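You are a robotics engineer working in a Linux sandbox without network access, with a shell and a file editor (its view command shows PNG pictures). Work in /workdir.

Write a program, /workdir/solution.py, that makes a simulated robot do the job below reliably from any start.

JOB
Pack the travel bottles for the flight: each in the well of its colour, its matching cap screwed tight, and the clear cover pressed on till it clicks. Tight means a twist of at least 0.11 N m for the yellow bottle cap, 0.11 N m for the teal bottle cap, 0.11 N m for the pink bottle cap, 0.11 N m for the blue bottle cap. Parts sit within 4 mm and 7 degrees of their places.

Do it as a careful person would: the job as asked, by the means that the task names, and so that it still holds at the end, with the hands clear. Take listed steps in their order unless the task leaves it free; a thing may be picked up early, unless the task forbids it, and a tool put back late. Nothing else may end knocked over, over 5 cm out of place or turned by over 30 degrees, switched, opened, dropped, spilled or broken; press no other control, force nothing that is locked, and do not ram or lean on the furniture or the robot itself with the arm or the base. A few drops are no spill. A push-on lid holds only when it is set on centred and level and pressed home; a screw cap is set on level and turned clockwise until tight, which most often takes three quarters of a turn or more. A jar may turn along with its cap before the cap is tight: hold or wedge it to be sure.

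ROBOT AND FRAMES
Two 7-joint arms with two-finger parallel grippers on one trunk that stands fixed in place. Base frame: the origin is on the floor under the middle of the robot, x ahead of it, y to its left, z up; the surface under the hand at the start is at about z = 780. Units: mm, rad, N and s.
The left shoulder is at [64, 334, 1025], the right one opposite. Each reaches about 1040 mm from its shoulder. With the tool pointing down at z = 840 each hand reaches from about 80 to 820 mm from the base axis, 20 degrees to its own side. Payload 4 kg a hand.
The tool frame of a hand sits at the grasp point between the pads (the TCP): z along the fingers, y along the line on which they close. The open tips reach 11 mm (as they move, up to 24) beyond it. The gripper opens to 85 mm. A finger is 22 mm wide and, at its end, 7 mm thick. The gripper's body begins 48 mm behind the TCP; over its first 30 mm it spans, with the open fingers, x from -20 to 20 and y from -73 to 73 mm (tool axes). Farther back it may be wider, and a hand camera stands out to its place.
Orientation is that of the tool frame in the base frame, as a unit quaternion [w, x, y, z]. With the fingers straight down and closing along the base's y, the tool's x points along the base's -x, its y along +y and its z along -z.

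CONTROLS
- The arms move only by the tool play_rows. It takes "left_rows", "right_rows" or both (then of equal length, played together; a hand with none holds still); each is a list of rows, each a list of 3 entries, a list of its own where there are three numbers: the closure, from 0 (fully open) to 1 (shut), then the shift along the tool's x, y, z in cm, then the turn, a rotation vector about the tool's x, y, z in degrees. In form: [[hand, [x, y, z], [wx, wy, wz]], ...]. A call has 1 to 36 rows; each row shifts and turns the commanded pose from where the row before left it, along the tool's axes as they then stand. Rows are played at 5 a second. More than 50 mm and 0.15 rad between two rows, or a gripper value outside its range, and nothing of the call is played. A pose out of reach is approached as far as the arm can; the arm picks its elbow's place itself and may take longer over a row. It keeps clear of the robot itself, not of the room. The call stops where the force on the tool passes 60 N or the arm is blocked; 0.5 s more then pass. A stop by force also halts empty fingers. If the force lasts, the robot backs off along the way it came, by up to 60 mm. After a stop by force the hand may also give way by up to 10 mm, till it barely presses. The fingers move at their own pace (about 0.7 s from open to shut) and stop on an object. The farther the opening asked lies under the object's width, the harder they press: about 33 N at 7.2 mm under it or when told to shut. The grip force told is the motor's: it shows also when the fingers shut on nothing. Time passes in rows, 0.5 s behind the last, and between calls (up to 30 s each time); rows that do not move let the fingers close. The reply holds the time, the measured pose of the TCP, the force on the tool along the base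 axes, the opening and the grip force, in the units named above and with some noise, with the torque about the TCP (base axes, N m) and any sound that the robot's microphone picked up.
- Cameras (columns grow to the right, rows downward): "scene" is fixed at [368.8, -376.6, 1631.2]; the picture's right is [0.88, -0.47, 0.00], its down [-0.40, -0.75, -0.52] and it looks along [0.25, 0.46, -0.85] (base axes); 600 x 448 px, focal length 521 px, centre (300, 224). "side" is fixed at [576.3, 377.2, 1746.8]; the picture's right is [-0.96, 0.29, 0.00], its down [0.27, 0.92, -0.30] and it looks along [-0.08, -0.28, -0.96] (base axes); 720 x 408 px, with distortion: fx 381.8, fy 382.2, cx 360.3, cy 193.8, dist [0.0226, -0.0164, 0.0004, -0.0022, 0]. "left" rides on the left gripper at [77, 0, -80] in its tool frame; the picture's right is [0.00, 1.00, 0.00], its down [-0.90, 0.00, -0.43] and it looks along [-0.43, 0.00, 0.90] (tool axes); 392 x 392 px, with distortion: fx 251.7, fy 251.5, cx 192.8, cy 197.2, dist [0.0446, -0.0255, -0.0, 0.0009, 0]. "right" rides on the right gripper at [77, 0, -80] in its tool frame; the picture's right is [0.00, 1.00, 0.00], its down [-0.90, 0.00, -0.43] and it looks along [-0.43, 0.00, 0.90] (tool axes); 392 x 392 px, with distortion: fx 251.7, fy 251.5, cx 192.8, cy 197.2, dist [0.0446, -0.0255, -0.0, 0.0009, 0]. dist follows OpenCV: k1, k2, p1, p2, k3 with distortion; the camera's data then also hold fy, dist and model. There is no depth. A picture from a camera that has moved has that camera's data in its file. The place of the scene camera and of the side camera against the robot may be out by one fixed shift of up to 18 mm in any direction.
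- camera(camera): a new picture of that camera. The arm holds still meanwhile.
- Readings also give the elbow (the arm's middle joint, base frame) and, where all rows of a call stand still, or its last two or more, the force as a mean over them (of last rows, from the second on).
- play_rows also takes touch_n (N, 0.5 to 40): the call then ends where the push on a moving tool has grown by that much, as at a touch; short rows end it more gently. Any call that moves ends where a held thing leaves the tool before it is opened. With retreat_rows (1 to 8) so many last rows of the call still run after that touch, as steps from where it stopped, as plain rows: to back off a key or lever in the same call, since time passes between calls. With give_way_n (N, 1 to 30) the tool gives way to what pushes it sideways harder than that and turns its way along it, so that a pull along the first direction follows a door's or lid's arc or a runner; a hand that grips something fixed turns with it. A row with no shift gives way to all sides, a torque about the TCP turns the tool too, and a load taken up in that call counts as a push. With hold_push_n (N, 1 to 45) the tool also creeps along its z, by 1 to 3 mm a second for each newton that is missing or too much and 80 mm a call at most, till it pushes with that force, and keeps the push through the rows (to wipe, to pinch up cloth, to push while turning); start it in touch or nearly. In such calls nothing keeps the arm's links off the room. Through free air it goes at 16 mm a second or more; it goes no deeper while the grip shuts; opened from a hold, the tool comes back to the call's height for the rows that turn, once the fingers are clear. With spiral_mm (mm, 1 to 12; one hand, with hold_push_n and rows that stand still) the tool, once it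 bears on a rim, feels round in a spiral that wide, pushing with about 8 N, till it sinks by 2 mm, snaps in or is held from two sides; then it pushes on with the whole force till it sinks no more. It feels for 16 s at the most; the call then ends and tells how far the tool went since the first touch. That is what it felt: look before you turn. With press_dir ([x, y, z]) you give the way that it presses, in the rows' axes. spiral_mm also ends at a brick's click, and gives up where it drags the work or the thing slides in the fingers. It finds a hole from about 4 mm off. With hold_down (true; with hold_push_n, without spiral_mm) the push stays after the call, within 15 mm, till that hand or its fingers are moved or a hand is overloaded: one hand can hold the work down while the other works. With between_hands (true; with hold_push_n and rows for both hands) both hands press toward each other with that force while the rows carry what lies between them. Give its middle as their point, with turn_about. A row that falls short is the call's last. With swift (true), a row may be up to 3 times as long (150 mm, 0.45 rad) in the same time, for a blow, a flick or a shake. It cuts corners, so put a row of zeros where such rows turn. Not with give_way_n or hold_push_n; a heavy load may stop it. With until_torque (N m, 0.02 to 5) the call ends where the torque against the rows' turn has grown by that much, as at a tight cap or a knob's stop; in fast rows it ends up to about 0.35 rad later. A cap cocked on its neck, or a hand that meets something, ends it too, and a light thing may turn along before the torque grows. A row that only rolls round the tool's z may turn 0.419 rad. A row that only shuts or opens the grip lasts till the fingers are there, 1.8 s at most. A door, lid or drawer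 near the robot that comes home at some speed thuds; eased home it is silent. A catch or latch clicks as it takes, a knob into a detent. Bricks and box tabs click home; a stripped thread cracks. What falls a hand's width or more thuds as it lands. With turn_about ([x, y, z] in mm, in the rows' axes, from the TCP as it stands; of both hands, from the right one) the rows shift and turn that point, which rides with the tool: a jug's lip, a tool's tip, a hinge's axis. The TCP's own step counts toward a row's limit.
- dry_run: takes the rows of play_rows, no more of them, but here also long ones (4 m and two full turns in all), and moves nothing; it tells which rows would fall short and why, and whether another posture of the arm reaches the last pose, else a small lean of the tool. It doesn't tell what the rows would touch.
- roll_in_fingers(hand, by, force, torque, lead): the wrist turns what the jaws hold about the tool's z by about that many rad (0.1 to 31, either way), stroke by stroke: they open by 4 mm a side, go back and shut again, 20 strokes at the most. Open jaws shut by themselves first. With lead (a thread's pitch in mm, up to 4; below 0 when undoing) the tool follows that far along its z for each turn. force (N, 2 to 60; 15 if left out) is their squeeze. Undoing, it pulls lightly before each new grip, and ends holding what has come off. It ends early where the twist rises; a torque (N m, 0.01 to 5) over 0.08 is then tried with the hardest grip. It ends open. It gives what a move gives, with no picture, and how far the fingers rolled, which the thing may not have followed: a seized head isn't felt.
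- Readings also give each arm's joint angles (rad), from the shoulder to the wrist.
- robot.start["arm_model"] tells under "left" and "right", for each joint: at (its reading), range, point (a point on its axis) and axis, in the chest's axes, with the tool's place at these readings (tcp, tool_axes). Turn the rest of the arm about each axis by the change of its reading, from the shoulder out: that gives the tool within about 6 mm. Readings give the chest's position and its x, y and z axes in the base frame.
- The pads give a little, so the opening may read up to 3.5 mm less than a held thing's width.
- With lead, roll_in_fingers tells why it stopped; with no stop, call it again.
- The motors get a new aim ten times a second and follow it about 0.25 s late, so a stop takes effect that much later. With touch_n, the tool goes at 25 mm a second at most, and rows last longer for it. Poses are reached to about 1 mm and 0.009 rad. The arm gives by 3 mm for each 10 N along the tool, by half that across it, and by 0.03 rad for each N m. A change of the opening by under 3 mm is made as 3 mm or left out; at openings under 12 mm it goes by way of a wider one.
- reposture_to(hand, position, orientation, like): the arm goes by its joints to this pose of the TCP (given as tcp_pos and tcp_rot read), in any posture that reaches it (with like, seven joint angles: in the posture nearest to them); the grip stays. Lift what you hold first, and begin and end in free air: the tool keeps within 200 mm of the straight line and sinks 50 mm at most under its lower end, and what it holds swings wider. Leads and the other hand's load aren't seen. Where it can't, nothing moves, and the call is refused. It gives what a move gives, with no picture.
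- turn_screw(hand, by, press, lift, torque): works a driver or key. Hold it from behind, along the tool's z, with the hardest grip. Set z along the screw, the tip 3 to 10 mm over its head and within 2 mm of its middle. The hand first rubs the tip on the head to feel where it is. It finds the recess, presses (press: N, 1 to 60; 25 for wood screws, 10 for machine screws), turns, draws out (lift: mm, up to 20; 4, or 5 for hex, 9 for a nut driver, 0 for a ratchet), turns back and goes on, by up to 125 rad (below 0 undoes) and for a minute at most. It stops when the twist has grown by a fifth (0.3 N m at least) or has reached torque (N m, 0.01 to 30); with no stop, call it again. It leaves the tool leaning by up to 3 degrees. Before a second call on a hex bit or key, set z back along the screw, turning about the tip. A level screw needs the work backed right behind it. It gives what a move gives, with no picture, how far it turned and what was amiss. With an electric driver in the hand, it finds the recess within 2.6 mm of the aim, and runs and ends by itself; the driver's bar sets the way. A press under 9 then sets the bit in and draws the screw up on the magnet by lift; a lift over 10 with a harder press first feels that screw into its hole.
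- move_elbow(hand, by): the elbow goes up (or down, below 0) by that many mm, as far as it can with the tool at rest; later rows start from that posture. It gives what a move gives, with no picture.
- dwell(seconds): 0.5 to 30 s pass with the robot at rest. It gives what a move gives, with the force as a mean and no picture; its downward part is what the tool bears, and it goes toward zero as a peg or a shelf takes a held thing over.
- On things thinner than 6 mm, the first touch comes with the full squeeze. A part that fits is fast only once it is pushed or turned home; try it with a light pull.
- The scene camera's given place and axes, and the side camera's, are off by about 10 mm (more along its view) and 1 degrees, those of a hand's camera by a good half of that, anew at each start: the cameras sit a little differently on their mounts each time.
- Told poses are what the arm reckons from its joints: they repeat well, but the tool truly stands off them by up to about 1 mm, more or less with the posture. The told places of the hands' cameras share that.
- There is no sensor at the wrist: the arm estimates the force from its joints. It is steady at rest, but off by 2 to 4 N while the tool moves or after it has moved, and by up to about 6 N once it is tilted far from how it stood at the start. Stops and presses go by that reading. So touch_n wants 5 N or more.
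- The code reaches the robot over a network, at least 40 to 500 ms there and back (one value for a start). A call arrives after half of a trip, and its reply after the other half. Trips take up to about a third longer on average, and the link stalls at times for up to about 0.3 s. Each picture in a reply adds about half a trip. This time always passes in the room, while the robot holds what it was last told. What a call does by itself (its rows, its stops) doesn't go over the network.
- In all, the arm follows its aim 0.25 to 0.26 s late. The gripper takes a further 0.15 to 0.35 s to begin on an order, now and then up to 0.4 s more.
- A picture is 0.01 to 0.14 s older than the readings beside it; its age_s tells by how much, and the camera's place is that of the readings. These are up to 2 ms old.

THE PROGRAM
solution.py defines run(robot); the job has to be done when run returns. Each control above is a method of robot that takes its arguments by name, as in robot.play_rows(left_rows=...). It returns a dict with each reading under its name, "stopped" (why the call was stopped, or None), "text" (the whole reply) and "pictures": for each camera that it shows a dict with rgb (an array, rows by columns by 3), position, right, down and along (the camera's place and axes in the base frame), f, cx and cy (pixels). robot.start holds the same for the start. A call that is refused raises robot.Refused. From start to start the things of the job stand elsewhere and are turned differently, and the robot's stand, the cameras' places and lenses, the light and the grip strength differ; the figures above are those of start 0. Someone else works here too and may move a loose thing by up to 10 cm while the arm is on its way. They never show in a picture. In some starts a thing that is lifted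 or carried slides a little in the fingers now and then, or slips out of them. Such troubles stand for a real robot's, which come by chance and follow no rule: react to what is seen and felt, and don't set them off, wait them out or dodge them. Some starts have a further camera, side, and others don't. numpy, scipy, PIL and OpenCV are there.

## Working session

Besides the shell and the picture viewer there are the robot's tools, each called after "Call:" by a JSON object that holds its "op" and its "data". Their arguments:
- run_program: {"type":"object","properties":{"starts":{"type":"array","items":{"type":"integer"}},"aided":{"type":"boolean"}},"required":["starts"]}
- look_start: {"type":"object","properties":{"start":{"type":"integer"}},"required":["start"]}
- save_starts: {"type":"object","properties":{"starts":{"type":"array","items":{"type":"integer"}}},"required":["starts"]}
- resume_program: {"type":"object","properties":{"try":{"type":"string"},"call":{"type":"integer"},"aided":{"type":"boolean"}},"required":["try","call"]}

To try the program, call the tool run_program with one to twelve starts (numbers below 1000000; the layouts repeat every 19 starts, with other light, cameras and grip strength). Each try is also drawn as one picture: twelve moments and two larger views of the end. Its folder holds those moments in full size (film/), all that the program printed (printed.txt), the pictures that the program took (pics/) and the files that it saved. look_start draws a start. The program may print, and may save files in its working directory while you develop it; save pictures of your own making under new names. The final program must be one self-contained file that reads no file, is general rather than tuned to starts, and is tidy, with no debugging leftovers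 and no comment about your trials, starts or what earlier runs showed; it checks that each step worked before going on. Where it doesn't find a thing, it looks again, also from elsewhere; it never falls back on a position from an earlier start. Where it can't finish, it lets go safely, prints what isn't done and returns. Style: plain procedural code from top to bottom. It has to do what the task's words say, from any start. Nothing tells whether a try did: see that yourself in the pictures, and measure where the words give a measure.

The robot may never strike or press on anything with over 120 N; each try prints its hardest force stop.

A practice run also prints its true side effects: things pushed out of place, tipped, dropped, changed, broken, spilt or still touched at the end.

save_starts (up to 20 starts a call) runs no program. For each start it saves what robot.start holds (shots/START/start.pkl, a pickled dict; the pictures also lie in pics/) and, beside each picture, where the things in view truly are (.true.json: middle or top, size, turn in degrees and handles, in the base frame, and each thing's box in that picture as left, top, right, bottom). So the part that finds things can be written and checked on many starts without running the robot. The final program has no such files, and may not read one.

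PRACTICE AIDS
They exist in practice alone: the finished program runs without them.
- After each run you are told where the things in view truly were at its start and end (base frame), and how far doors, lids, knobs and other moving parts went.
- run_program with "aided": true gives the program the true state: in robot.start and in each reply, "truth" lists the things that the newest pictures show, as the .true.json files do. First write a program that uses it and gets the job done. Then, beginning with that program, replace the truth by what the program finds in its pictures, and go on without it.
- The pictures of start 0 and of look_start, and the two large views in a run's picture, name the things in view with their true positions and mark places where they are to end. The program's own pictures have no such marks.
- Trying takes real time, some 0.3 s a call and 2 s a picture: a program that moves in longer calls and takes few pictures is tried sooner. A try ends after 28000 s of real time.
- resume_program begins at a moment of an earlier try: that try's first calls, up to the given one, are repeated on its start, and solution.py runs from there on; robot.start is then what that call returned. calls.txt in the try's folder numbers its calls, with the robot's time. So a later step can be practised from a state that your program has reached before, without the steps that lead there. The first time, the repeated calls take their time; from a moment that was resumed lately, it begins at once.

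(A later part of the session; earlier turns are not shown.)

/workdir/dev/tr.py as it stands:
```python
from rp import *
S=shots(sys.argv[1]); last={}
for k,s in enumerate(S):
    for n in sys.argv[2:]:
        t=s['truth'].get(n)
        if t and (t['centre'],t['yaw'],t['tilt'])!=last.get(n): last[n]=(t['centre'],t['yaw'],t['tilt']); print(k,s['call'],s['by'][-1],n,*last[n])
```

Call:
{"op": "run_program", "data": {"starts": [200,201,202,203,204,205,206,207,208,209,210,211], "aided": true}}

```text
start 200: the program ran to its end; ended at 969 s after 429 calls; force stops 0; side effects: none; picture: runs/023_start200/film.png
truly, at the start (base frame, mm): bottle caddy middle [698.0, -153.0, 805.0], turned -90.0 degrees; yellow travel bottle middle [756.0, -453.0, 834.0], turned -90.0 degrees; teal travel bottle middle [646.0, -362.0, 834.0], turned -90.0 degrees; pink travel bottle middle [646.0, -452.0, 834.0], turned -90.0 degrees; blue travel bottle middle [756.0, -363.0, 834.0], turned -90.0 degrees; yellow bottle cap middle [672.0, 246.0, 799.0], turned 178.0 degrees; teal bottle cap middle [549.0, 75.0, 794.0], turned 103.0 degrees; pink bottle cap middle [551.0, -11.0, 795.0], turned 39.0 degrees; blue bottle cap middle [617.0, 267.0, 799.0], turned -75.0 degrees; clear caddy cover middle [799.0, 127.0, 852.0], turned -90.0 degrees
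truly, at the end (base frame, mm): bottle caddy middle [700.0, -154.0, 805.0], turned -91.0 degrees; yellow travel bottle middle [702.0, -70.0, 842.0], turned -95.0 degrees; teal travel bottle middle [701.0, -126.0, 842.0], turned -5.0 degrees; pink travel bottle middle [700.0, -182.0, 842.0], turned -5.0 degrees; blue travel bottle middle [698.0, -238.0, 842.0], turned -5.0 degrees; yellow bottle cap middle [702.0, -70.0, 880.0], turned 179.0 degrees; teal bottle cap middle [701.0, -126.0, 880.0], turned 60.0 degrees; pink bottle cap middle [700.0, -182.0, 880.0], turned -24.0 degrees; blue bottle cap middle [698.0, -238.0, 880.0], turned -124.0 degrees; clear caddy cover middle [700.0, -154.0, 861.0], turned -91.0 degrees
truly, parts that move: iron heat dial turns from 0 (shut) to 270 (open) degrees: 0 at the start, 0 to 0 on the way, 0 at the end; left hasp turns from 0 (shut) to 100 (open) degrees: 100 at the start, 100 to 100 on the way, 100 at the end
inside 9 calls 429 pics 65 cpu 68 [] []

start 201: the program ran to its end; ended at 1055 s after 447 calls; force stops 0; side effects: none; picture: runs/023_start201/film.png
truly, at the start (base frame, mm): bottle caddy middle [645.0, -10.0, 805.0], turned -90.0 degrees; yellow travel bottle middle [705.0, -310.0, 834.0], turned -90.0 degrees; teal travel bottle middle [595.0, -220.0, 834.0], turned -90.0 degrees; pink travel bottle middle [595.0, -310.0, 834.0], turned -90.0 degrees; blue travel bottle middle [705.0, -220.0, 834.0], turned -90.0 degrees; yellow bottle cap middle [575.0, 180.0, 799.0], turned -90.0 degrees; teal bottle cap middle [500.0, 202.0, 795.0], turned 82.0 degrees; pink bottle cap middle [495.0, 377.0, 794.0], turned 104.0 degrees; blue bottle cap middle [568.0, 414.0, 799.0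], turned 154.0 degrees; clear caddy cover middle [745.0, 270.0, 852.0], turned -90.0 degrees; grey felt board middle [675.0, -10.0, 784.0], turned -90.0 degrees
truly, at the end (base frame, mm): bottle caddy middle [646.0, -9.0, 805.0], turned -91.0 degrees; yellow travel bottle middle [647.0, 75.0, 842.0], turned -94.0 degrees; teal travel bottle middle [647.0, 19.0, 842.0], turned -5.0 degrees; pink travel bottle middle [646.0, -37.0, 842.0], turned -5.0 degrees; blue travel bottle middle [645.0, -93.0, 842.0], turned -5.0 degrees; yellow bottle cap middle [647.0, 75.0, 880.0], turned -79.0 degrees; teal bottle cap middle [647.0, 19.0, 880.0], turned 99.0 degrees; pink bottle cap middle [646.0, -37.0, 880.0], turned 8.0 degrees; blue bottle cap middle [645.0, -93.0, 880.0], turned 102.0 degrees; clear caddy cover middle [646.0, -9.0, 861.0], turned -91.0 degrees; left hasp middle [494.0, -740.0, 873.0], turned to 100.0 degrees (shut 0.0, open 100.0); iron heat dial middle [795.0, -535.0, 865.0], turned to 0.0 degrees (shut 0.0, open 270.0); iron middle [780.0, -535.0, 862.0], turned 0.0 degrees; silicone iron rest middle [780.0, -535.0, 783.0], turned 0.0 degrees
truly, parts that move: left hasp turns from 0 (shut) to 100 (open) degrees: 100 at the start, 100 to 100 on the way, 100 at the end; iron heat dial turns from 0 (shut) to 270 (open) degrees: 0 at the start, 0 to 0 on the way, 0 at the end
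inside 9 calls 447 pics 70 cpu 65 ['227:fingers did not get the teal cap'] []

start 202: the program ran to its end; ended at 206 s after 138 calls; force stops 0; side effects: none; picture: runs/023_start202/film.png
truly, at the start (base frame, mm): bottle caddy middle [695.0, -10.0, 805.0], turned -90.0 degrees; yellow travel bottle middle [755.0, -310.0, 834.0], turned -90.0 degrees; teal travel bottle middle [488.0, -296.0, 798.0], turned 81.0 degrees; pink travel bottle middle [645.0, -310.0, 834.0], turned -90.0 degrees; blue travel bottle middle [755.0, -220.0, 834.0], turned -90.0 degrees; yellow bottle cap middle [625.0, 180.0, 799.0], turned -90.0 degrees; teal bottle cap middle [548.0, 372.0, 795.0], turned 83.0 degrees; pink bottle cap middle [548.0, -9.0, 795.0], turned 121.0 degrees; blue bottle cap middle [664.0, 396.0, 799.0], turned 165.0 degrees; clear caddy cover middle [795.0, 270.0, 852.0], turned -90.0 degrees
truly, at the end (base frame, mm): bottle caddy middle [695.0, -10.0, 805.0], turned -90.0 degrees; yellow travel bottle middle [820.0, -309.0, 807.0], turned -90.0 degrees; teal travel bottle middle [488.0, -296.0, 798.0], turned 81.0 degrees; pink travel bottle middle [645.0, -310.0, 834.0], turned -90.0 degrees; blue travel bottle middle [755.0, -220.0, 834.0], turned -90.0 degrees; yellow bottle cap middle [625.0, 180.0, 799.0], turned -90.0 degrees; teal bottle cap middle [548.0, 372.0, 795.0], turned 83.0 degrees; pink bottle cap middle [548.0, -9.0, 795.0], turned 121.0 degrees; blue bottle cap middle [664.0, 396.0, 799.0], turned 165.0 degrees; clear caddy cover middle [795.0, 270.0, 852.0], turned -90.0 degrees; iron middle [830.0, -535.0, 862.0], turned 0.0 degrees; silicone iron rest middle [830.0, -535.0, 783.0], turned 0.0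 degrees; grey felt board middle [725.0, -10.0, 784.0], turned -90.0 degrees; leaflet middle [1010.0, -10.0, 913.0], turned -90.0 degrees
truly, parts that move: left hasp turns from 0 (shut) to 100 (open) degrees: 100 at the start, 100 to 100 on the way, 100 at the end; iron heat dial turns from 0 (shut) to 270 (open) degrees: 0 at the start, 0 to 0 on the way, 0 at the end
aborted
inside 0 calls 138 pics 39 cpu 62 ['80:ped in row 4 (right hand): the held thin', '103:and can take the yellow bottle as it lie', '110:and can take the yellow bottle as it lie', '117:and can take the yellow bottle as it lie', '124:and can take the yellow bottle as it lie', '131:and can take the yellow bottle as it lie', '138:and can take the yellow bottle as it lie'] []

start 203: the program ran to its end; ended at 1111 s after 457 calls; force stops 0; side effects: none; picture: runs/023_start203/film.png
truly, at the start (base frame, mm): bottle caddy middle [599.0, -53.0, 805.0], turned -90.0 degrees; yellow travel bottle middle [659.0, -353.0, 834.0], turned -90.0 degrees; teal travel bottle middle [393.0, -37.0, 798.0], turned 4.0 degrees; pink travel bottle middle [391.0, -325.0, 798.0], turned 3.0 degrees; blue travel bottle middle [659.0, -263.0, 834.0], turned -90.0 degrees; yellow bottle cap middle [481.0, 356.0, 799.0], turned -162.0 degrees; teal bottle cap middle [529.0, 277.0, 799.0], turned -90.0 degrees; pink bottle cap middle [589.0, 207.0, 799.0], turned -90.0 degrees; blue bottle cap middle [519.0, 207.0, 799.0], turned -90.0 degrees; clear caddy cover middle [699.0, 227.0, 852.0], turned -90.0 degrees; grey felt board middle [629.0, -53.0, 784.0], turned -90.0 degrees
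truly, at the end (base frame, mm): bottle caddy middle [598.0, -51.0, 805.0], turned -91.0 degrees; yellow travel bottle middle [599.0, 33.0, 842.0], turned -95.0 degrees; teal travel bottle middle [598.0, -23.0, 842.0], turned 175.0 degrees; pink travel bottle middle [597.0, -79.0, 842.0], turned -5.0 degrees; blue travel bottle middle [597.0, -135.0, 842.0], turned -5.0 degrees; yellow bottle cap middle [599.0, 33.0, 880.0], turned -177.0 degrees; teal bottle cap middle [598.0, -23.0, 880.0], turned -96.0 degrees; pink bottle cap middle [597.0, -79.0, 880.0], turned -52.0 degrees; blue bottle cap middle [597.0, -135.0, 880.0], turned -126.0 degrees; clear caddy cover middle [598.0, -51.0, 861.0], turned -90.0 degrees; iron heat dial middle [745.0, -585.0, 865.0], turned to 0.0 degrees (shut 0.0, open 270.0); left hasp middle [444.0, -790.0, 873.0], turned to 100.0 degrees (shut 0.0, open 100.0); iron middle [730.0, -585.0, 862.0], turned 0.0 degrees; silicone iron rest middle [730.0, -585.0, 783.0], turned 0.0 degrees; denim shorts middle [750.0, 591.0, 783.0], its own corners (two of the hem, then the upper outer ends) [[460.0, 401.0, 782.0], [1040.0, 401.0, 782.0], [938.0, 769.0, 783.0], [563.0, 769.0, 786.0]], the middle of its top edge [750.0, 769.0, 782.0], 100% lying open
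truly, parts that move: iron heat dial turns from 0 (shut) to 270 (open) degrees: 0 at the start, 0 to 0 on the way, 0 at the end; left hasp turns from 0 (shut) to 100 (open) degrees: 100 at the start, 100 to 100 on the way, 100 at the end
inside 9 calls 457 pics 68 cpu 63 [] []

start 204: the program ran to its end; ended at 959 s after 418 calls; force stops 0; side effects: none; picture: runs/023_start204/film.png
truly, at the start (base frame, mm): bottle caddy middle [679.0, -58.0, 805.0], turned -90.0 degrees; yellow travel bottle middle [741.0, -357.0, 834.0], turned -90.0 degrees; teal travel bottle middle [630.0, -268.0, 834.0], turned -90.0 degrees; pink travel bottle middle [631.0, -358.0, 834.0], turned -90.0 degrees; blue travel bottle middle [740.0, -267.0, 834.0], turned -90.0 degrees; yellow bottle cap middle [608.0, 132.0, 799.0], turned -90.0 degrees; teal bottle cap middle [553.0, 341.0, 799.0], turned -99.0 degrees; pink bottle cap middle [667.0, 202.0, 799.0], turned -90.0 degrees; blue bottle cap middle [597.0, 202.0, 799.0], turned -90.0 degrees; clear caddy cover middle [777.0, 223.0, 852.0], turned -90.0 degrees; grey felt board middle [709.0, -58.0, 784.0], turned -90.0 degrees
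truly, at the end (base frame, mm): bottle caddy middle [679.0, -58.0, 805.0], turned -91.0 degrees; yellow travel bottle middle [681.0, 26.0, 842.0], turned -95.0 degrees; teal travel bottle middle [680.0, -30.0, 842.0], turned -5.0 degrees; pink travel bottle middle [679.0, -86.0, 842.0], turned -5.0 degrees; blue travel bottle middle [678.0, -142.0, 842.0], turned -5.0 degrees; yellow bottle cap middle [681.0, 26.0, 880.0], turned -77.0 degrees; teal bottle cap middle [680.0, -30.0, 880.0], turned -102.0 degrees; pink bottle cap middle [679.0, -86.0, 880.0], turned -82.0 degrees; blue bottle cap middle [678.0, -142.0, 880.0], turned -176.0 degrees; clear caddy cover middle [679.0, -58.0, 861.0], turned -91.0 degrees; left hasp middle [544.0, -790.0, 873.0], turned to 100.0 degrees (shut 0.0, open 100.0); iron heat dial middle [845.0, -585.0, 865.0], turned to 0.0 degrees (shut 0.0, open 270.0)
truly, parts that move: left hasp turns from 0 (shut) to 100 (open) degrees: 100 at the start, 100 to 100 on the way, 100 at the end; iron heat dial turns from 0 (shut) to 270 (open) degrees: 0 at the start, 0 to 0 on the way, 0 at the end; middle table drawer slides from 0 (shut) to 340 (open) mm: 0 at the start, 0 to 0 on the way, 0 at the end
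inside 9 calls 418 pics 63 cpu 58 ['328:ped in row 7 (right hand): the held thin'] []

start 205: the program ran to its end; ended at 916 s after 452 calls; force stops 0; side effects: none; picture: runs/023_start205/film.png
truly, at the start (base frame, mm): bottle caddy middle [595.0, -110.0, 805.0], turned -90.0 degrees; yellow travel bottle middle [655.0, -410.0, 834.0], turned -90.0 degrees; teal travel bottle middle [545.0, -320.0, 834.0], turned -90.0 degrees; pink travel bottle middle [545.0, -410.0, 834.0], turned -90.0 degrees; blue travel bottle middle [655.0, -320.0, 834.0], turned -90.0 degrees; yellow bottle cap middle [448.0, 41.0, 795.0], turned -55.0 degrees; teal bottle cap middle [507.0, 309.0, 799.0], turned -174.0 degrees; pink bottle cap middle [585.0, 150.0, 799.0], turned -90.0 degrees; blue bottle cap middle [449.0, 129.0, 795.0], turned -93.0 degrees; clear caddy cover middle [695.0, 170.0, 852.0], turned -90.0 degrees; grey felt board middle [625.0, -110.0, 784.0], turned -90.0 degrees
truly, at the end (base frame, mm): bottle caddy middle [597.0, -110.0, 805.0], turned -91.0 degrees; yellow travel bottle middle [598.0, -26.0, 842.0], turned -95.0 degrees; teal travel bottle middle [597.0, -82.0, 842.0], turned -5.0 degrees; pink travel bottle middle [596.0, -138.0, 842.0], turned -5.0 degrees; blue travel bottle middle [595.0, -194.0, 842.0], turned -5.0 degrees; yellow bottle cap middle [598.0, -26.0, 880.0], turned -16.0 degrees; teal bottle cap middle [597.0, -82.0, 880.0], turned 104.0 degrees; pink bottle cap middle [596.0, -138.0, 880.0], turned -141.0 degrees; blue bottle cap middle [595.0, -194.0, 880.0], turned -154.0 degrees; clear caddy cover middle [597.0, -110.0, 861.0], turned -91.0 degrees; iron heat dial middle [745.0,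 -635.0, 865.0], turned to 0.0 degrees (shut 0.0, open 270.0); iron middle [730.0, -635.0, 862.0], turned 0.0 degrees; denim shorts middle [750.0, 541.0, 783.0], its own corners (two of the hem, then the upper outer ends) [[460.0, 351.0, 782.0], [1040.0, 351.0, 782.0], [938.0, 719.0, 783.0], [563.0, 719.0, 786.0]], the middle of its top edge [750.0, 719.0, 782.0], 100% lying open; silicone iron rest middle [730.0, -635.0, 783.0], turned 0.0 degrees; left hasp middle [444.0, -840.0, 873.0], turned to 100.0 degrees (shut 0.0, open 100.0)
truly, parts that move: iron heat dial turns from 0 (shut) to 270 (open) degrees: 0 at the start, 0 to 0 on the way, 0 at the end; left hasp turns from 0 (shut) to 100 (open) degrees: 100 at the start, 100 to 100 on the way, 100 at the end
inside 9 calls 452 pics 69 cpu 72 ['230:fingers did not get the teal cap'] []

start 206: the program ran to its end; ended at 850 s after 408 calls; force stops 0; side effects: none; picture: runs/023_start206/film.png
truly, at the start (base frame, mm): bottle caddy middle [654.0, -7.0, 805.0], turned -91.0 degrees; yellow travel bottle middle [711.0, -308.0, 834.0], turned -91.0 degrees; teal travel bottle middle [602.0, -216.0, 834.0], turned -91.0 degrees; pink travel bottle middle [601.0, -306.0, 834.0], turned -91.0 degrees; blue travel bottle middle [712.0, -218.0, 834.0], turned -91.0 degrees; yellow bottle cap middle [586.0, 184.0, 799.0], turned -91.0 degrees; teal bottle cap middle [658.0, 406.0, 799.0], turned -23.0 degrees; pink bottle cap middle [647.0, 253.0, 799.0], turned -91.0 degrees; blue bottle cap middle [577.0, 254.0, 799.0], turned -91.0 degrees; clear caddy cover middle [757.0, 272.0, 852.0], turned -91.0 degrees; grey felt board middle [684.0, -7.0, 784.0], turned -91.0 degrees
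truly, at the end (base frame, mm): bottle caddy middle [655.0, -8.0, 805.0], turned -91.0 degrees; yellow travel bottle middle [657.0, 76.0, 842.0], turned -96.0 degrees; teal travel bottle middle [656.0, 20.0, 842.0], turned -6.0 degrees; pink travel bottle middle [654.0, -36.0, 842.0], turned -6.0 degrees; blue travel bottle middle [653.0, -91.0, 842.0], turned -5.0 degrees; yellow bottle cap middle [657.0, 76.0, 880.0], turned -140.0 degrees; teal bottle cap middle [656.0, 20.0, 880.0], turned -45.0 degrees; pink bottle cap middle [654.0, -36.0, 880.0], turned -49.0 degrees; blue bottle cap middle [653.0, -91.0, 880.0], turned -134.0 degrees; clear caddy cover middle [655.0, -8.0, 861.0], turned -91.0 degrees; iron heat dial middle [845.0, -535.0, 865.0], turned to 0.0 degrees (shut 0.0, open 270.0)
truly, parts that move: iron heat dial turns from 0 (shut) to 270 (open) degrees: 0 at the start, 0 to 0 on the way, 0 at the end
inside 9 calls 408 pics 63 cpu 56 ['155:fingers did not get the yellow cap'] []

start 207: the program ran to its end; ended at 1013 s after 405 calls; force stops 0; side effects: none; picture: runs/023_start207/film.png
truly, at the start (base frame, mm): bottle caddy middle [668.0, -101.0, 805.0], turned -91.0 degrees; yellow travel bottle middle [723.0, -402.0, 834.0], turned -91.0 degrees; teal travel bottle middle [614.0, -310.0, 834.0], turned -91.0 degrees; pink travel bottle middle [613.0, -400.0, 834.0], turned -91.0 degrees; blue travel bottle middle [724.0, -312.0, 834.0], turned -91.0 degrees; yellow bottle cap middle [601.0, 90.0, 799.0], turned -91.0 degrees; teal bottle cap middle [571.0, 320.0, 799.0], turned -11.0 degrees; pink bottle cap middle [663.0, 159.0, 799.0], turned -91.0 degrees; blue bottle cap middle [647.0, 323.0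, 799.0], turned 158.0 degrees; clear caddy cover middle [773.0, 178.0, 852.0], turned -91.0 degrees
truly, at the end (base frame, mm): bottle caddy middle [670.0, -102.0, 805.0], turned -92.0 degrees; yellow travel bottle middle [673.0, -18.0, 842.0], turned -96.0 degrees; teal travel bottle middle [671.0, -74.0, 842.0], turned -6.0 degrees; pink travel bottle middle [669.0, -130.0, 842.0], turned -6.0 degrees; blue travel bottle middle [667.0, -186.0, 842.0], turned -6.0 degrees; yellow bottle cap middle [673.0, -18.0, 880.0], turned -140.0 degrees; teal bottle cap middle [671.0, -74.0, 880.0], turned 36.0 degrees; pink bottle cap middle [669.0, -130.0, 880.0], turned -139.0 degrees; blue bottle cap middle [667.0, -186.0, 880.0], turned 71.0 degrees; clear caddy cover middle [670.0, -102.0, 861.0], turned -92.0 degrees
truly, parts that move: left hasp turns from 0 (shut) to 100 (open) degrees: 100 at the start, 100 to 100 on the way, 100 at the end; iron heat dial turns from 0 (shut) to 270 (open) degrees: 0 at the start, 0 to 0 on the way, 0 at the end
inside 9 calls 405 pics 59 cpu 59 [] []

start 208: the program ran to its end; ended at 1035 s after 494 calls; force stops 0; side effects: none; picture: runs/023_start208/film.png
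truly, at the start (base frame, mm): bottle caddy middle [695.0, -110.0, 805.0], turned -90.0 degrees; yellow travel bottle middle [755.0, -410.0, 834.0], turned -90.0 degrees; teal travel bottle middle [645.0, -320.0, 834.0], turned -90.0 degrees; pink travel bottle middle [488.0, -422.0, 798.0], turned -61.0 degrees; blue travel bottle middle [755.0, -320.0, 834.0], turned -90.0 degrees; yellow bottle cap middle [549.0, 36.0, 795.0], turned -80.0 degrees; teal bottle cap middle [625.0, 220.0, 799.0], turned -90.0 degrees; pink bottle cap middle [685.0, 150.0, 799.0], turned -90.0 degrees; blue bottle cap middle [580.0, 294.0, 799.0], turned 59.0 degrees; clear caddy cover middle [795.0, 170.0, 852.0], turned -90.0 degrees; grey felt board middle [725.0, -110.0, 784.0], turned -90.0 degrees; middle table drawer middle [530.0, -220.0, 664.0], slid to 0.0 (shut 0.0, open 340.0)
truly, at the end (base frame, mm): bottle caddy middle [697.0, -109.0, 805.0], turned -91.0 degrees; yellow travel bottle middle [698.0, -25.0, 842.0], turned -94.0 degrees; teal travel bottle middle [697.0, -81.0, 842.0], turned -5.0 degrees; pink travel bottle middle [697.0, -137.0, 842.0], turned 175.0 degrees; blue travel bottle middle [696.0, -193.0, 842.0], turned -5.0 degrees; yellow bottle cap middle [698.0, -25.0, 880.0], turned -105.0 degrees; teal bottle cap middle [697.0, -81.0, 880.0], turned -55.0 degrees; pink bottle cap middle [697.0, -137.0, 880.0], turned -140.0 degrees; blue bottle cap middle [696.0, -193.0, 880.0], turned -4.0 degrees; clear caddy cover middle [697.0, -109.0, 861.0], turned -91.0 degrees; left hasp middle [544.0, -840.0, 873.0], turned to 100.0 degrees (shut 0.0, open 100.0)
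truly, parts that move: middle table drawer slides from 0 (shut) to 340 (open) mm: 0 at the start, 0 to 0 on the way, 0 at the end; left hasp turns from 0 (shut) to 100 (open) degrees: 100 at the start, 100 to 100 on the way, 100 at the end; iron heat dial turns from 0 (shut) to 270 (open) degrees: 0 at the start, 0 to 0 on the way, 0 at the end
inside 9 calls 494 pics 76 cpu 69 ['210:ped in row 10 (right hand): the held thi', '230:fingers did not get the yellow cap'] []

start 209: the program ran to its end; ended at 959 s after 386 calls; force stops 0; side effects: none; picture: runs/023_start209/film.png
truly, at the start (base frame, mm): bottle caddy middle [575.0, 43.0, 805.0], turned -89.0 degrees; yellow travel bottle middle [642.0, -256.0, 834.0], turned -89.0 degrees; teal travel bottle middle [530.0, -168.0, 834.0], turned -89.0 degrees; pink travel bottle middle [532.0, -258.0, 834.0], turned -89.0 degrees; blue travel bottle middle [640.0, -166.0, 834.0], turned -89.0 degrees; yellow bottle cap middle [461.0, 442.0, 799.0], turned -10.0 degrees; teal bottle cap middle [498.0, 371.0, 799.0], turned -89.0 degrees; pink bottle cap middle [559.0, 303.0, 799.0], turned -89.0 degrees; blue bottle cap middle [514.0, 446.0, 799.0], turned -132.0 degrees; clear caddy cover middle [669.0, 325.0, 852.0], turned -89.0 degrees; grey felt board middle [605.0, 44.0, 784.0], turned -89.0 degrees
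truly, at the end (base frame, mm): bottle caddy middle [578.0, 42.0, 805.0], turned -90.0 degrees; yellow travel bottle middle [578.0, 126.0, 842.0], turned -94.0 degrees; teal travel bottle middle [578.0, 70.0, 842.0], turned -4.0 degrees; pink travel bottle middle [578.0, 14.0, 842.0], turned -4.0 degrees; blue travel bottle middle [577.0, -42.0, 842.0], turned -4.0 degrees; yellow bottle cap middle [578.0, 126.0, 880.0], turned -28.0 degrees; teal bottle cap middle [578.0, 70.0, 880.0], turned -92.0 degrees; pink bottle cap middle [578.0, 14.0, 880.0], turned -44.0 degrees; blue bottle cap middle [577.0, -42.0, 880.0], turned -148.0 degrees; clear caddy cover middle [578.0, 42.0, 861.0], turned -90.0 degrees; left hasp middle [444.0, -690.0, 873.0], turned to 100.0 degrees (shut 0.0, open 100.0); iron heat dial middle [745.0, -485.0, 865.0], turned to 0.0 degrees (shut 0.0, open 270.0); iron middle [730.0, -485.0, 862.0], turned 0.0 degrees; silicone iron rest middle [730.0, -485.0, 783.0], turned 0.0 degrees
truly, parts that move: left hasp turns from 0 (shut) to 100 (open) degrees: 100 at the start, 100 to 100 on the way, 100 at the end; iron heat dial turns from 0 (shut) to 270 (open) degrees: 0 at the start, 0 to 0 on the way, 0 at the end
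inside 9 calls 386 pics 59 cpu 58 [] []

start 210: the program ran to its end; ended at 1173 s after 505 calls; force stops 0; side effects: none; picture: runs/023_start210/film.png
truly, at the start (base frame, mm): bottle caddy middle [645.0, -160.0, 805.0], turned -90.0 degrees; yellow travel bottle middle [705.0, -460.0, 834.0], turned -90.0 degrees; teal travel bottle middle [595.0, -370.0, 834.0], turned -90.0 degrees; pink travel bottle middle [595.0, -460.0, 834.0], turned -90.0 degrees; blue travel bottle middle [438.0, -446.0, 798.0], turned 108.0 degrees; yellow bottle cap middle [500.0, 77.0, 795.0], turned -94.0 degrees; teal bottle cap middle [535.0, 250.0, 799.0], turned -33.0 degrees; pink bottle cap middle [635.0, 100.0, 799.0], turned -90.0 degrees; blue bottle cap middle [500.0, -124.0, 795.0], turned -166.0 degrees; clear caddy cover middle [745.0, 120.0, 852.0], turned -90.0 degrees; grey felt board middle [675.0, -160.0, 784.0], turned -90.0 degrees
truly, at the end (base frame, mm): bottle caddy middle [645.0, -160.0, 805.0], turned -91.0 degrees; yellow travel bottle middle [646.0, -76.0, 842.0], turned -94.0 degrees; teal travel bottle middle [645.0, -132.0, 842.0], turned -5.0 degrees; pink travel bottle middle [645.0, -188.0, 842.0], turned -5.0 degrees; blue travel bottle middle [644.0, -244.0, 842.0], turned 85.0 degrees; yellow bottle cap middle [646.0, -76.0, 880.0], turned -62.0 degrees; teal bottle cap middle [645.0, -132.0, 880.0], turned 21.0 degrees; pink bottle cap middle [645.0, -188.0, 880.0], turned -140.0 degrees; blue bottle cap middle [644.0, -244.0, 880.0], turned 121.0 degrees; clear caddy cover middle [645.0, -160.0, 861.0], turned -91.0 degrees; iron heat dial middle [795.0, -685.0, 865.0], turned to 0.0 degrees (shut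 0.0, open 270.0); denim shorts middle [800.0, 491.0, 783.0], its own corners (two of the hem, then the upper outer ends) [[510.0, 301.0, 782.0], [1090.0, 301.0, 782.0], [988.0, 669.0, 783.0], [613.0, 669.0, 786.0]], the middle of its top edge [800.0, 669.0, 782.0], 100% lying open
truly, parts that move: iron heat dial turns from 0 (shut) to 270 (open) degrees: 0 at the start, 0 to 0 on the way, 0 at the end
inside 9 calls 505 pics 77 cpu 75 ['150:blue bottle does not go down to its plac', '194:ped in row 8 (right hand): the held thin', '232:yellow cap does not show where it should'] []

start 211: the program ran to its end; ended at 1047 s after 461 calls; force stops 0; side effects: none; picture: runs/023_start211/film.png
truly, at the start (base frame, mm): bottle caddy middle [595.0, -10.0, 805.0], turned -90.0 degrees; yellow travel bottle middle [655.0, -310.0, 834.0], turned -90.0 degrees; teal travel bottle middle [545.0, -220.0, 834.0], turned -90.0 degrees; pink travel bottle middle [545.0, -310.0, 834.0], turned -90.0 degrees; blue travel bottle middle [655.0, -220.0, 834.0], turned -90.0 degrees; yellow bottle cap middle [504.0, 392.0, 799.0], turned 157.0 degrees; teal bottle cap middle [447.0, 378.0, 795.0], turned 137.0 degrees; pink bottle cap middle [561.0, 395.0, 799.0], turned 55.0 degrees; blue bottle cap middle [446.0, 106.0, 794.0], turned 177.0 degrees; clear caddy cover middle [695.0, 270.0, 852.0], turned -90.0 degrees; grey felt board middle [625.0, -10.0, 784.0], turned -90.0 degrees
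truly, at the end (base frame, mm): bottle caddy middle [597.0, -12.0, 805.0], turned -91.0 degrees; yellow travel bottle middle [598.0, 72.0, 842.0], turned -94.0 degrees; teal travel bottle middle [598.0, 16.0, 842.0], turned -5.0 degrees; pink travel bottle middle [597.0, -40.0, 842.0], turned -5.0 degrees; blue travel bottle middle [596.0, -96.0, 842.0], turned -5.0 degrees; yellow bottle cap middle [598.0, 72.0, 880.0], turned 139.0 degrees; teal bottle cap middle [598.0, 16.0, 880.0], turned 27.0 degrees; pink bottle cap middle [597.0, -40.0, 880.0], turned 38.0 degrees; blue bottle cap middle [596.0, -96.0, 880.0], turned 109.0 degrees; clear caddy cover middle [597.0, -12.0, 861.0], turned -90.0 degrees; left hasp middle [444.0, -740.0, 873.0], turned to 100.0 degrees (shut 0.0, open 100.0); iron heat dial middle [745.0, -535.0, 865.0], turned to 0.0 degrees (shut 0.0, open 270.0); iron middle [730.0, -535.0, 862.0], turned 0.0 degrees; silicone iron rest middle [730.0, -535.0, 783.0], turned 0.0 degrees; denim shorts middle [750.0, 641.0, 783.0], its own corners (two of the hem, then the upper outer ends) [[460.0, 451.0, 782.0], [1040.0, 451.0, 782.0], [938.0, 819.0, 783.0], [563.0, 819.0, 786.0]], the middle of its top edge [750.0, 819.0, 782.0], 100% lying open
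truly, parts that move: left hasp turns from 0 (shut) to 100 (open) degrees: 100 at the start, 100 to 100 on the way, 100 at the end; iron heat dial turns from 0 (shut) to 270 (open) degrees: 0 at the start, 0 to 0 on the way, 0 at the end
inside 9 calls 461 pics 72 cpu 70 ['225:fingers did not get the teal cap', '430:ped in row 1 (left hand): the held thing'] []
```

```bash
cd /workdir; for a in "23_201 220 228" "23_205 224 231" "23_206 150 156" "23_208 224 231" "23_211 219 226"; do dev/lg $a a | grep -v " [lr] 1 " | cut -c1-150; echo; done; dev/lg 23_210 128 151 a | cut -c1-150
```

```text
221 . l 17 [488.9 480.6 1101.3 0.1 0.1 0.2] w 85.1 F [-0.7 -0.8 0.8] Mz 0.03 
224 . r 20 [419.6 46.2 869.3 46.1 -10. -0.3] w 50.8 F [-0.5 -4.9 0. ] Mz 0.08 
225 follow teal cap 0.80 [0.5 -2. 0.4] [430.6 53.7 787.8] tilt 0.3 yaw -89.0 ERR [0.6 -1.3 -2.2] T0 y67.0
226 . r 3 {'touch_n': 10} [430. 51.7 805.5 46.1 -10. -0.3] w 50.8 F [1.2 -3.2 -0.7] Mz 0.2 
227 . r 2 [429.7 52. 805.5 46.1 -10. -0.3] w 14.8 F [0.1 -1.8 -0.5] Mz 0.19 
227 TROUBLE the fingers did not get the teal cap
228 . r 2 [429.7 51.9 805.5 46. -10. -0.3] w 24.8 F [0.2 -1.8 -0.6] Mz 0.19 

224 see teal cap 0.94 [507.5 308.7 797.6] tilt 0.0 yaw -1.3 ERR [0.5 -0.3 -1.4] T0 y-174.0
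224 plan teal cap 1 0.1s ('left', ([505. , 308.8, 815.4, -1.3, -10. , 0. ]), ([593.5, -82.2, 903.2, 0.1, -9.9, -0.1]))
227 . l 5 [493.8 308.5 878.5 -1.3 -10.1 -0. ] w 50.8 F [-1.9 0.2 1.8] Mz -0.18 
228 follow teal cap 1.00 [-0.1 -0.1 0.2] [507.4 308.6 797.7] tilt 0.1 yaw -1.3 ERR [0.4 -0.4 -1.3] T0 y-174.0
229 . l 3 {'touch_n': 10} [505.1 308.8 816.3 -1.3 -10.1 -0. ] w 50.8 F [-1.8 -0.3 1.9] Mz -0.06 
230 . l 2 [505. 308.9 816.3 -1.3 -10.1 -0. ] w 14.8 F [-1.8 -0.3 1.9] Mz -0.07 
230 TROUBLE the fingers did not get the teal cap
231 . l 2 [505. 308.9 816.4 -1.3 -10.1 -0. ] w 24.8 F [-1.7 -0.2 1.8] Mz -0.06 

152 . l 8 [586. 183.2 883.8 -29.5 0.1 -0. ] w 51.2 F [-0.1 2.3 1.5] Mz 0.18 
153 follow yellow cap 1.00 [0.1 -0.1 -0.4] [586.5 183.5 800.3] tilt 0.2 yaw 0.2 ERR [0.5 -0.5 1.3] T0 y-91.0
154 . l 3 {'touch_n': 10} [586.6 183.3 818.1 -29.9 0.1 -0. ] w 51.2 F [2.4 2.8 2.6] Mz 0.07 
155 . l 2 [586.6 183.3 818.2 -29.9 0.1 -0. ] w 15.2 F [2.3 2.8 2.6] Mz 0.07 
155 TROUBLE the fingers did not get the yellow cap
156 . l 2 [586.6 183.3 818.2 -29.9 0.1 -0. ] w 25.3 F [2.3 2.8 2.6] Mz 0.06 

224 . r 17 [490. -480.8 1100.3 -0.1 -0. -0.2] w 85.1 F [0.6 0.2 0.6] Mz 0.25 
227 . l 20 [598.6 -19.1 879.2 -16.1 -19.9 0.1] w 51.2 F [-0.6 -0.2 0.2] Mz -0.02 
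228 follow yellow cap 1.00 [-0.5 -0. -0.4] [625.1 -25.8 800.5] tilt 0.1 yaw -1.2 ERR [0.1 -0.8 1.5] T0 y-97.0
229 . l 3 {'touch_n': 10} [621.6 -23.9 817.7 -16.1 -19.8 0.1] w 51.2 F [-2. 0.5 0.3] Mz -0.03 
230 . l 2 [620.7 -24.7 817.8 -16.1 -19.9 0.1] w 15.1 F [-2.4 0.8 -0.4] Mz -0.04 
230 TROUBLE the fingers did not get the yellow cap
231 . l 2 [620.8 -24.6 817.8 -16.1 -19.9 0.1] w 25.2 F [-2.4 0.8 -0.3] Mz -0.05 

219 see teal cap 0.97 [403.8 179.4 791.3] tilt 0.2 yaw -58.8 ERR [0.8 0.4 1.3] T0 y110.0
219 plan teal cap 1 0.2s ('left', ([403.9, 179.4, 809.3, 1.2, 0.2, 0.1]), ([595.7, 17.5, 904.1, 0.1, 0.1, -0. ]))
222 . l 7 [404. 178.9 874. 1.1 0.2 0. ] w 51.2 F [-0.3 0.7 -0.2] Mz -0.15 
223 follow teal cap 0.96 [-0.2 -0.2 -1.6] [403.6 179.2 789.7] tilt 0.2 yaw -58.8 ERR [0.6 0.2 -0.3] T0 y110.0
224 . l 3 {'touch_n': 10} [403.7 179.4 808. 1.1 0.2 0. ] w 51.2 F [0.1 -0.2 1.1] Mz -0.05 
225 . l 2 [403.6 179.4 807.8 1.1 0.2 0. ] w 15.2 F [0.2 -0.2 1.2] Mz -0.03 
225 TROUBLE the fingers did not get the teal cap
226 . l 2 [403.6 179.4 807.8 1.1 0.2 0. ] w 25.2 F [0.2 -0.3 1.2] Mz -0.06 

128 see blue bottle 0.91 [437.2 -446.6 795.6] tilt 89.9 yaw -111.2 ERR [-0.8 -0.6 -2.4] T90 y108.0
128 plan blue bottle 1 0.0s None
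128 plan blue bottle 24 0.0s None
128 plan blue bottle 16 0.0s ('right', ([424. , -451. , 805.6, 18.2, 0.1, -0.2]), ([400. , -164. , 815.6, 90. , 0. , 0. ]))
130 . r 1 [385.1 -446.6 963.4 0.2 -17.2 -0. ] w 84.7 F [-1.9 0.7 0.6] Mz -0.1 
131 . r 8 [423.8 -450.9 870. 17.9 0.3 -0.4] w 58.1 F [-1. -1.9 1.8] Mz -0.04 
132 follow blue bottle 1.00 [-0.7 -0.6 0.7] [436.5 -447.2 796.2] tilt 89.9 yaw -106.5 ERR [-1.5 -1.2 -1.8] T90 y108.0
133 . r 3 {'touch_n': 10} [423.8 -451.4 806.5 18.4 0.3 0.1] w 58.1 F [-1.9 0.1 1.4] Mz -0.09 
134 . r 2 [423.9 -451.4 806.8 18.4 0.2 0. ] w 34.6 F [-2.1 0.4 2.4] Mz -0.06 
135 . r 3 [423.5 -451.1 831.8 18.4 0.3 0.1] w 34.6 F [-2. -0.2 -0.6] Mz -0.05 
137 . r 13 [400.2 -164.1 840.9 89.8 -0.1 -0.1] w 35.7 F [-1. -0.5 -0.4] Mz -0.01 
138 grip blue bottle shift [1.4 -2.5 6.8] turn [0. 0. -0.1] 0.33 [397.7 -148.7 824.1] tilt 90.1 yaw 49.6 ERR [-2.3 -0.7 5.1] T56 y178.0
139 . r 3 [402.6 -165.4 840.2 90.3 -0.1 -0.1] w 35.7 F [-1.1 0.6 0. ] Mz -0.03 
140 . r 1 {'touch_n': 6} [402.6 -165.5 839.2 90.3 -0.1 -0.1] w 34.6 F [-1.1 0.1 -0.8] Mz -0.06 STOP 1
141 . r 3 [399.7 -165.4 845.1 89.8 0. 0. ] w 34.6 F [-1.6 -2.1 -0.7] Mz -0.02 
142 . r 1 {'touch_n': 6} [400.2 -165.5 838.1 89.8 0. 0. ] w 34.6 F [-1.9 -1.3 0.1] Mz 0.12 STOP 1
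143 . r 3 [404.2 -164.9 844.1 89.8 0. 0. ] w 34.6 F [-2.3 -0.6 0.8] Mz 0.06 
144 . r 1 {'touch_n': 6} [404.8 -165.3 837.7 89.8 -0.2 0. ] w 34.6 F [-3.3 -0.4 2.2] Mz -0.04 STOP 1
145 . r 3 [402.2 -163.5 843.9 89.8 0.5 -0.2] w 34.6 F [-2.2 -0.4 0.8] Mz 0.04 
146 . r 1 {'touch_n': 6} [402.7 -163.7 837.8 89.8 0.5 -0.2] w 34.6 F [-2.7 -0.1 0.1] Mz 0.03 STOP 1
147 . r 3 [401.9 -167.6 843.9 89.8 -0.2 0. ] w 34.6 F [-1.4 -0.6 0. ] Mz -0.04 
148 . r 1 {'touch_n': 6} [401.8 -167.4 837.2 89.8 -0.2 0. ] w 34.6 F [-1.6 -2.4 2. ] Mz -0.03 STOP 1
149 . r 3 [403.3 -165.8 843.2 89.8 -0.2 0. ] w 34.6 F [-1.4 -0.5 0.9] Mz -0.09 
150 . r 1 {'touch_n': 6} [402.6 -165.5 836.4 89.8 -0.2 0. ] w 34.6 F [-2.3 -0.1 2.9] Mz -0.03 STOP 1
150 TROUBLE the blue bottle does not go down to its place
151 . r 3 [403.1 -165.4 857. 89.8 -0.2 0. ] w 34.6 F [-1.6 0.9 0.1] Mz 0.03 
```

```bash
cd /workdir/dev; for a in "23_201 teal" "23_205 teal" "23_206 yellow" "23_208 yellow" "23_211 teal"; do set -- $a; python tr.py $1 "$2 cap" | grep -v screw_cap | cut -d' ' -f2-; echo; done; ./lg 23_202 76 103 a | cut -c1-140;  ./lg 23_211 426 461 | cut -c1-140
```

```text
7 look_at teal cap [500.0, 202.0, 795.0] 82.0 26
211 carry teal cap [418.0, 61.0, 825.0] 71.0 35
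219 look_at teal cap [430.0, 55.0, 790.0] 67.0 0
233 look_at teal cap [352.0, 96.0, 790.0] 68.0 0
254 carry teal cap [622.0, 18.0, 917.0] 104.0 0

7 look_at teal cap [507.0, 309.0, 799.0] -174.0 0
238 look_at teal cap [537.0, 229.0, 799.0] -174.0 0
256 carry teal cap [595.0, -58.0, 917.0] 109.0 0

7 look_at yellow cap [586.0, 184.0, 799.0] -91.0 0
161 look_at yellow cap [546.0, 101.0, 799.0] -91.0 0
177 carry yellow cap [655.0, 104.0, 916.0] -134.0 1

7 look_at yellow cap [549.0, 36.0, 795.0] -80.0 24
193 carry yellow cap [601.0, 0.0, 820.0] -72.0 19
201 look_at yellow cap [604.0, 3.0, 799.0] -71.0 0
216 look_at yellow cap [625.0, -25.0, 799.0] -97.0 0
238 look_at yellow cap [639.0, 45.0, 799.0] -102.0 0
256 carry yellow cap [674.0, -13.0, 917.0] -101.0 1

7 look_at teal cap [447.0, 378.0, 795.0] 137.0 22
211 carry teal cap [398.0, 181.0, 823.0] 108.0 22
219 look_at teal cap [403.0, 179.0, 790.0] 110.0 0
231 look_at teal cap [416.0, 257.0, 790.0] 110.0 0
247 carry teal cap [596.0, 42.0, 918.0] 33.0 0

76 . r 3 {'touch_n': 10} [750.4 -312.8 857.6 0.1 -19.9 0.3] w 58.1 F [0.1 -1. 0.3] Mz 0.18 
77 . r 2 [750.5 -312.8 858.1 0.1 -19.9 0.3] w 34.7 F [0.4 -0.9 0.9] Mz 0.17 
78 . r 3 [749.7 -312.9 882.6 0.1 -19.8 0.3] w 34.7 F [-2.4 0.2 0.5] Mz -0.03 
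80 . r 17 [702.9 -311.8 959.9 0.2 -19.9 0.2] w 22.2 F [-0.5 -3. 0.4] Mz 0.19 STOP 4
80 TROUBLE STOP 4
81 . r 2 [703.1 -311.9 959.9 0.2 -19.9 0.2] w 32.4 F [-0.4 -3. 0.9] Mz 0.15 
83 . r 2 [702.7 -311.7 1014.6 0.2 -19.9 0.2] w 32.4 F [0.4 -1.7 -0.3] Mz 0.06 
84 . r 13 [643.8 -11.8 963.8 0.1 -16.8 -0.1] w 85.0 F [-1.1 -1.7 2.6] Mz 0.16 
85 see caddy 0.79 [694.7 -11.6 804.1] tilt 0.0 yaw -89.8 ERR [-0.3 -1.6 -0.9] T0 y-90.0
85 STEP yellow bottle
87 . r 11 [654.7 -312.3 964.5 -0.3 -17.2 0.2] w 85.0 F [-0.9 -0.4 0.2] Mz -0.03 
88 see yellow bottle 0.39 [818.6 -310.4 806. ] tilt 90.1 yaw 161.8 ERR [-1.4 -1.4 -1. ] T90 y-90.0
90 . r 6 [555.3 -311.3 963.9 -0.3 -17.2 0.2] w 85.0 F [0.3 -0.1 -1.7] Mz 0.08 
93 . r 7 [655.3 -191.1 963.7 0.3 -16.9 -0.2] w 85.0 F [-0.9 -1.3 1.9] Mz 0.04 
94 see yellow bottle 0.36 [815.1 -312. 805. ] tilt 90.0 yaw 81.9 ERR [-4.9 -3. -2. ] T90 y-90.0
96 . r 9 [655.4 -432.1 964.5 0.2 -16.8 -0. ] w 85.0 F [-0.2 -0.6 0.7] Mz -0.01 
97 see yellow bottle 0.37 [814.1 -309.2 804.8] tilt 90.0 yaw -78.3 ERR [-5.9 -0.2 -2.2] T90 y-90.0
99 . r 10 [725.7 -311.2 964.4 -0.3 -17.1 0.2] w 85.0 F [-0.8 -1.7 2.4] Mz 0.17 
100 see yellow bottle 0.94 [818.2 -311.3 806.3] tilt 90.0 yaw 140.7 ERR [-1.8 -2.3 -0.7] T90 y-90.0
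102 . r 4 [766.8 -311.5 964.3 -0.3 -17. 0.2] w 85.0 F [-0.3 1.2 0.1] Mz -0.02 
103 see yellow bottle 0.93 [818.1 -311.1 807.2] tilt 89.8 yaw 22.3 ERR [-1.9 -2.1 0.2] T90 y-90.0
103 plan yellow bottle 1 0.0s None
103 plan yellow bottle 27 0.0s None
103 plan yellow bottle 18 0.0s None
103 TROUBLE no hand can take the yellow bottle as it lies
430 TROUBLE STOP 1
435 see caddy 0.64 [598.3 -11.6 806.9] tilt 0.0 yaw -90.4 ERR [0.3 0.4 1.9] T0 y-91.0
435 STEP cover
438 see cover 0.71 [684.6 269.5 853. ] tilt 0.1 yaw 88.5 ERR [0.6 0.5 1. ] T0 y-92.0
438 plan cover 1 0.0s ('left', ([677.6, 269.7, 912.6, -1.5, -51.9, -0. ]), ([591.2, -11.5, 921.9, -0.4, -52. , -0. ]))
442 follow cover 0.87 [-0.8 0.7 0.9] [683.9 270.2 854. ] tilt 0.1 yaw 88.4 ERR [-0.1 1.2 2. ] T0 y-92.0
449 grip cover shift [-2.4 0.5 3.4] turn [0.1 -0. -0.1] 0.34 [476.1 -12. 872.5] tilt 0.2 yaw -90.1 ERR [1.1 -1. -2.5] T0 y-90.0
449 follow caddy 0.36 [0.4 -0.5 -0.1] [598.8 -12.1 806.8] tilt 0.0 yaw -90.3 ERR [0.8 -0.1 1.8] T0 y-91.0
451 lowered cover [-0.6 -0.7 -2.1] 
458 REPOSTURE [-1. 0.5 -1.1 1.3 -2.6 -1.6 3.1]
```

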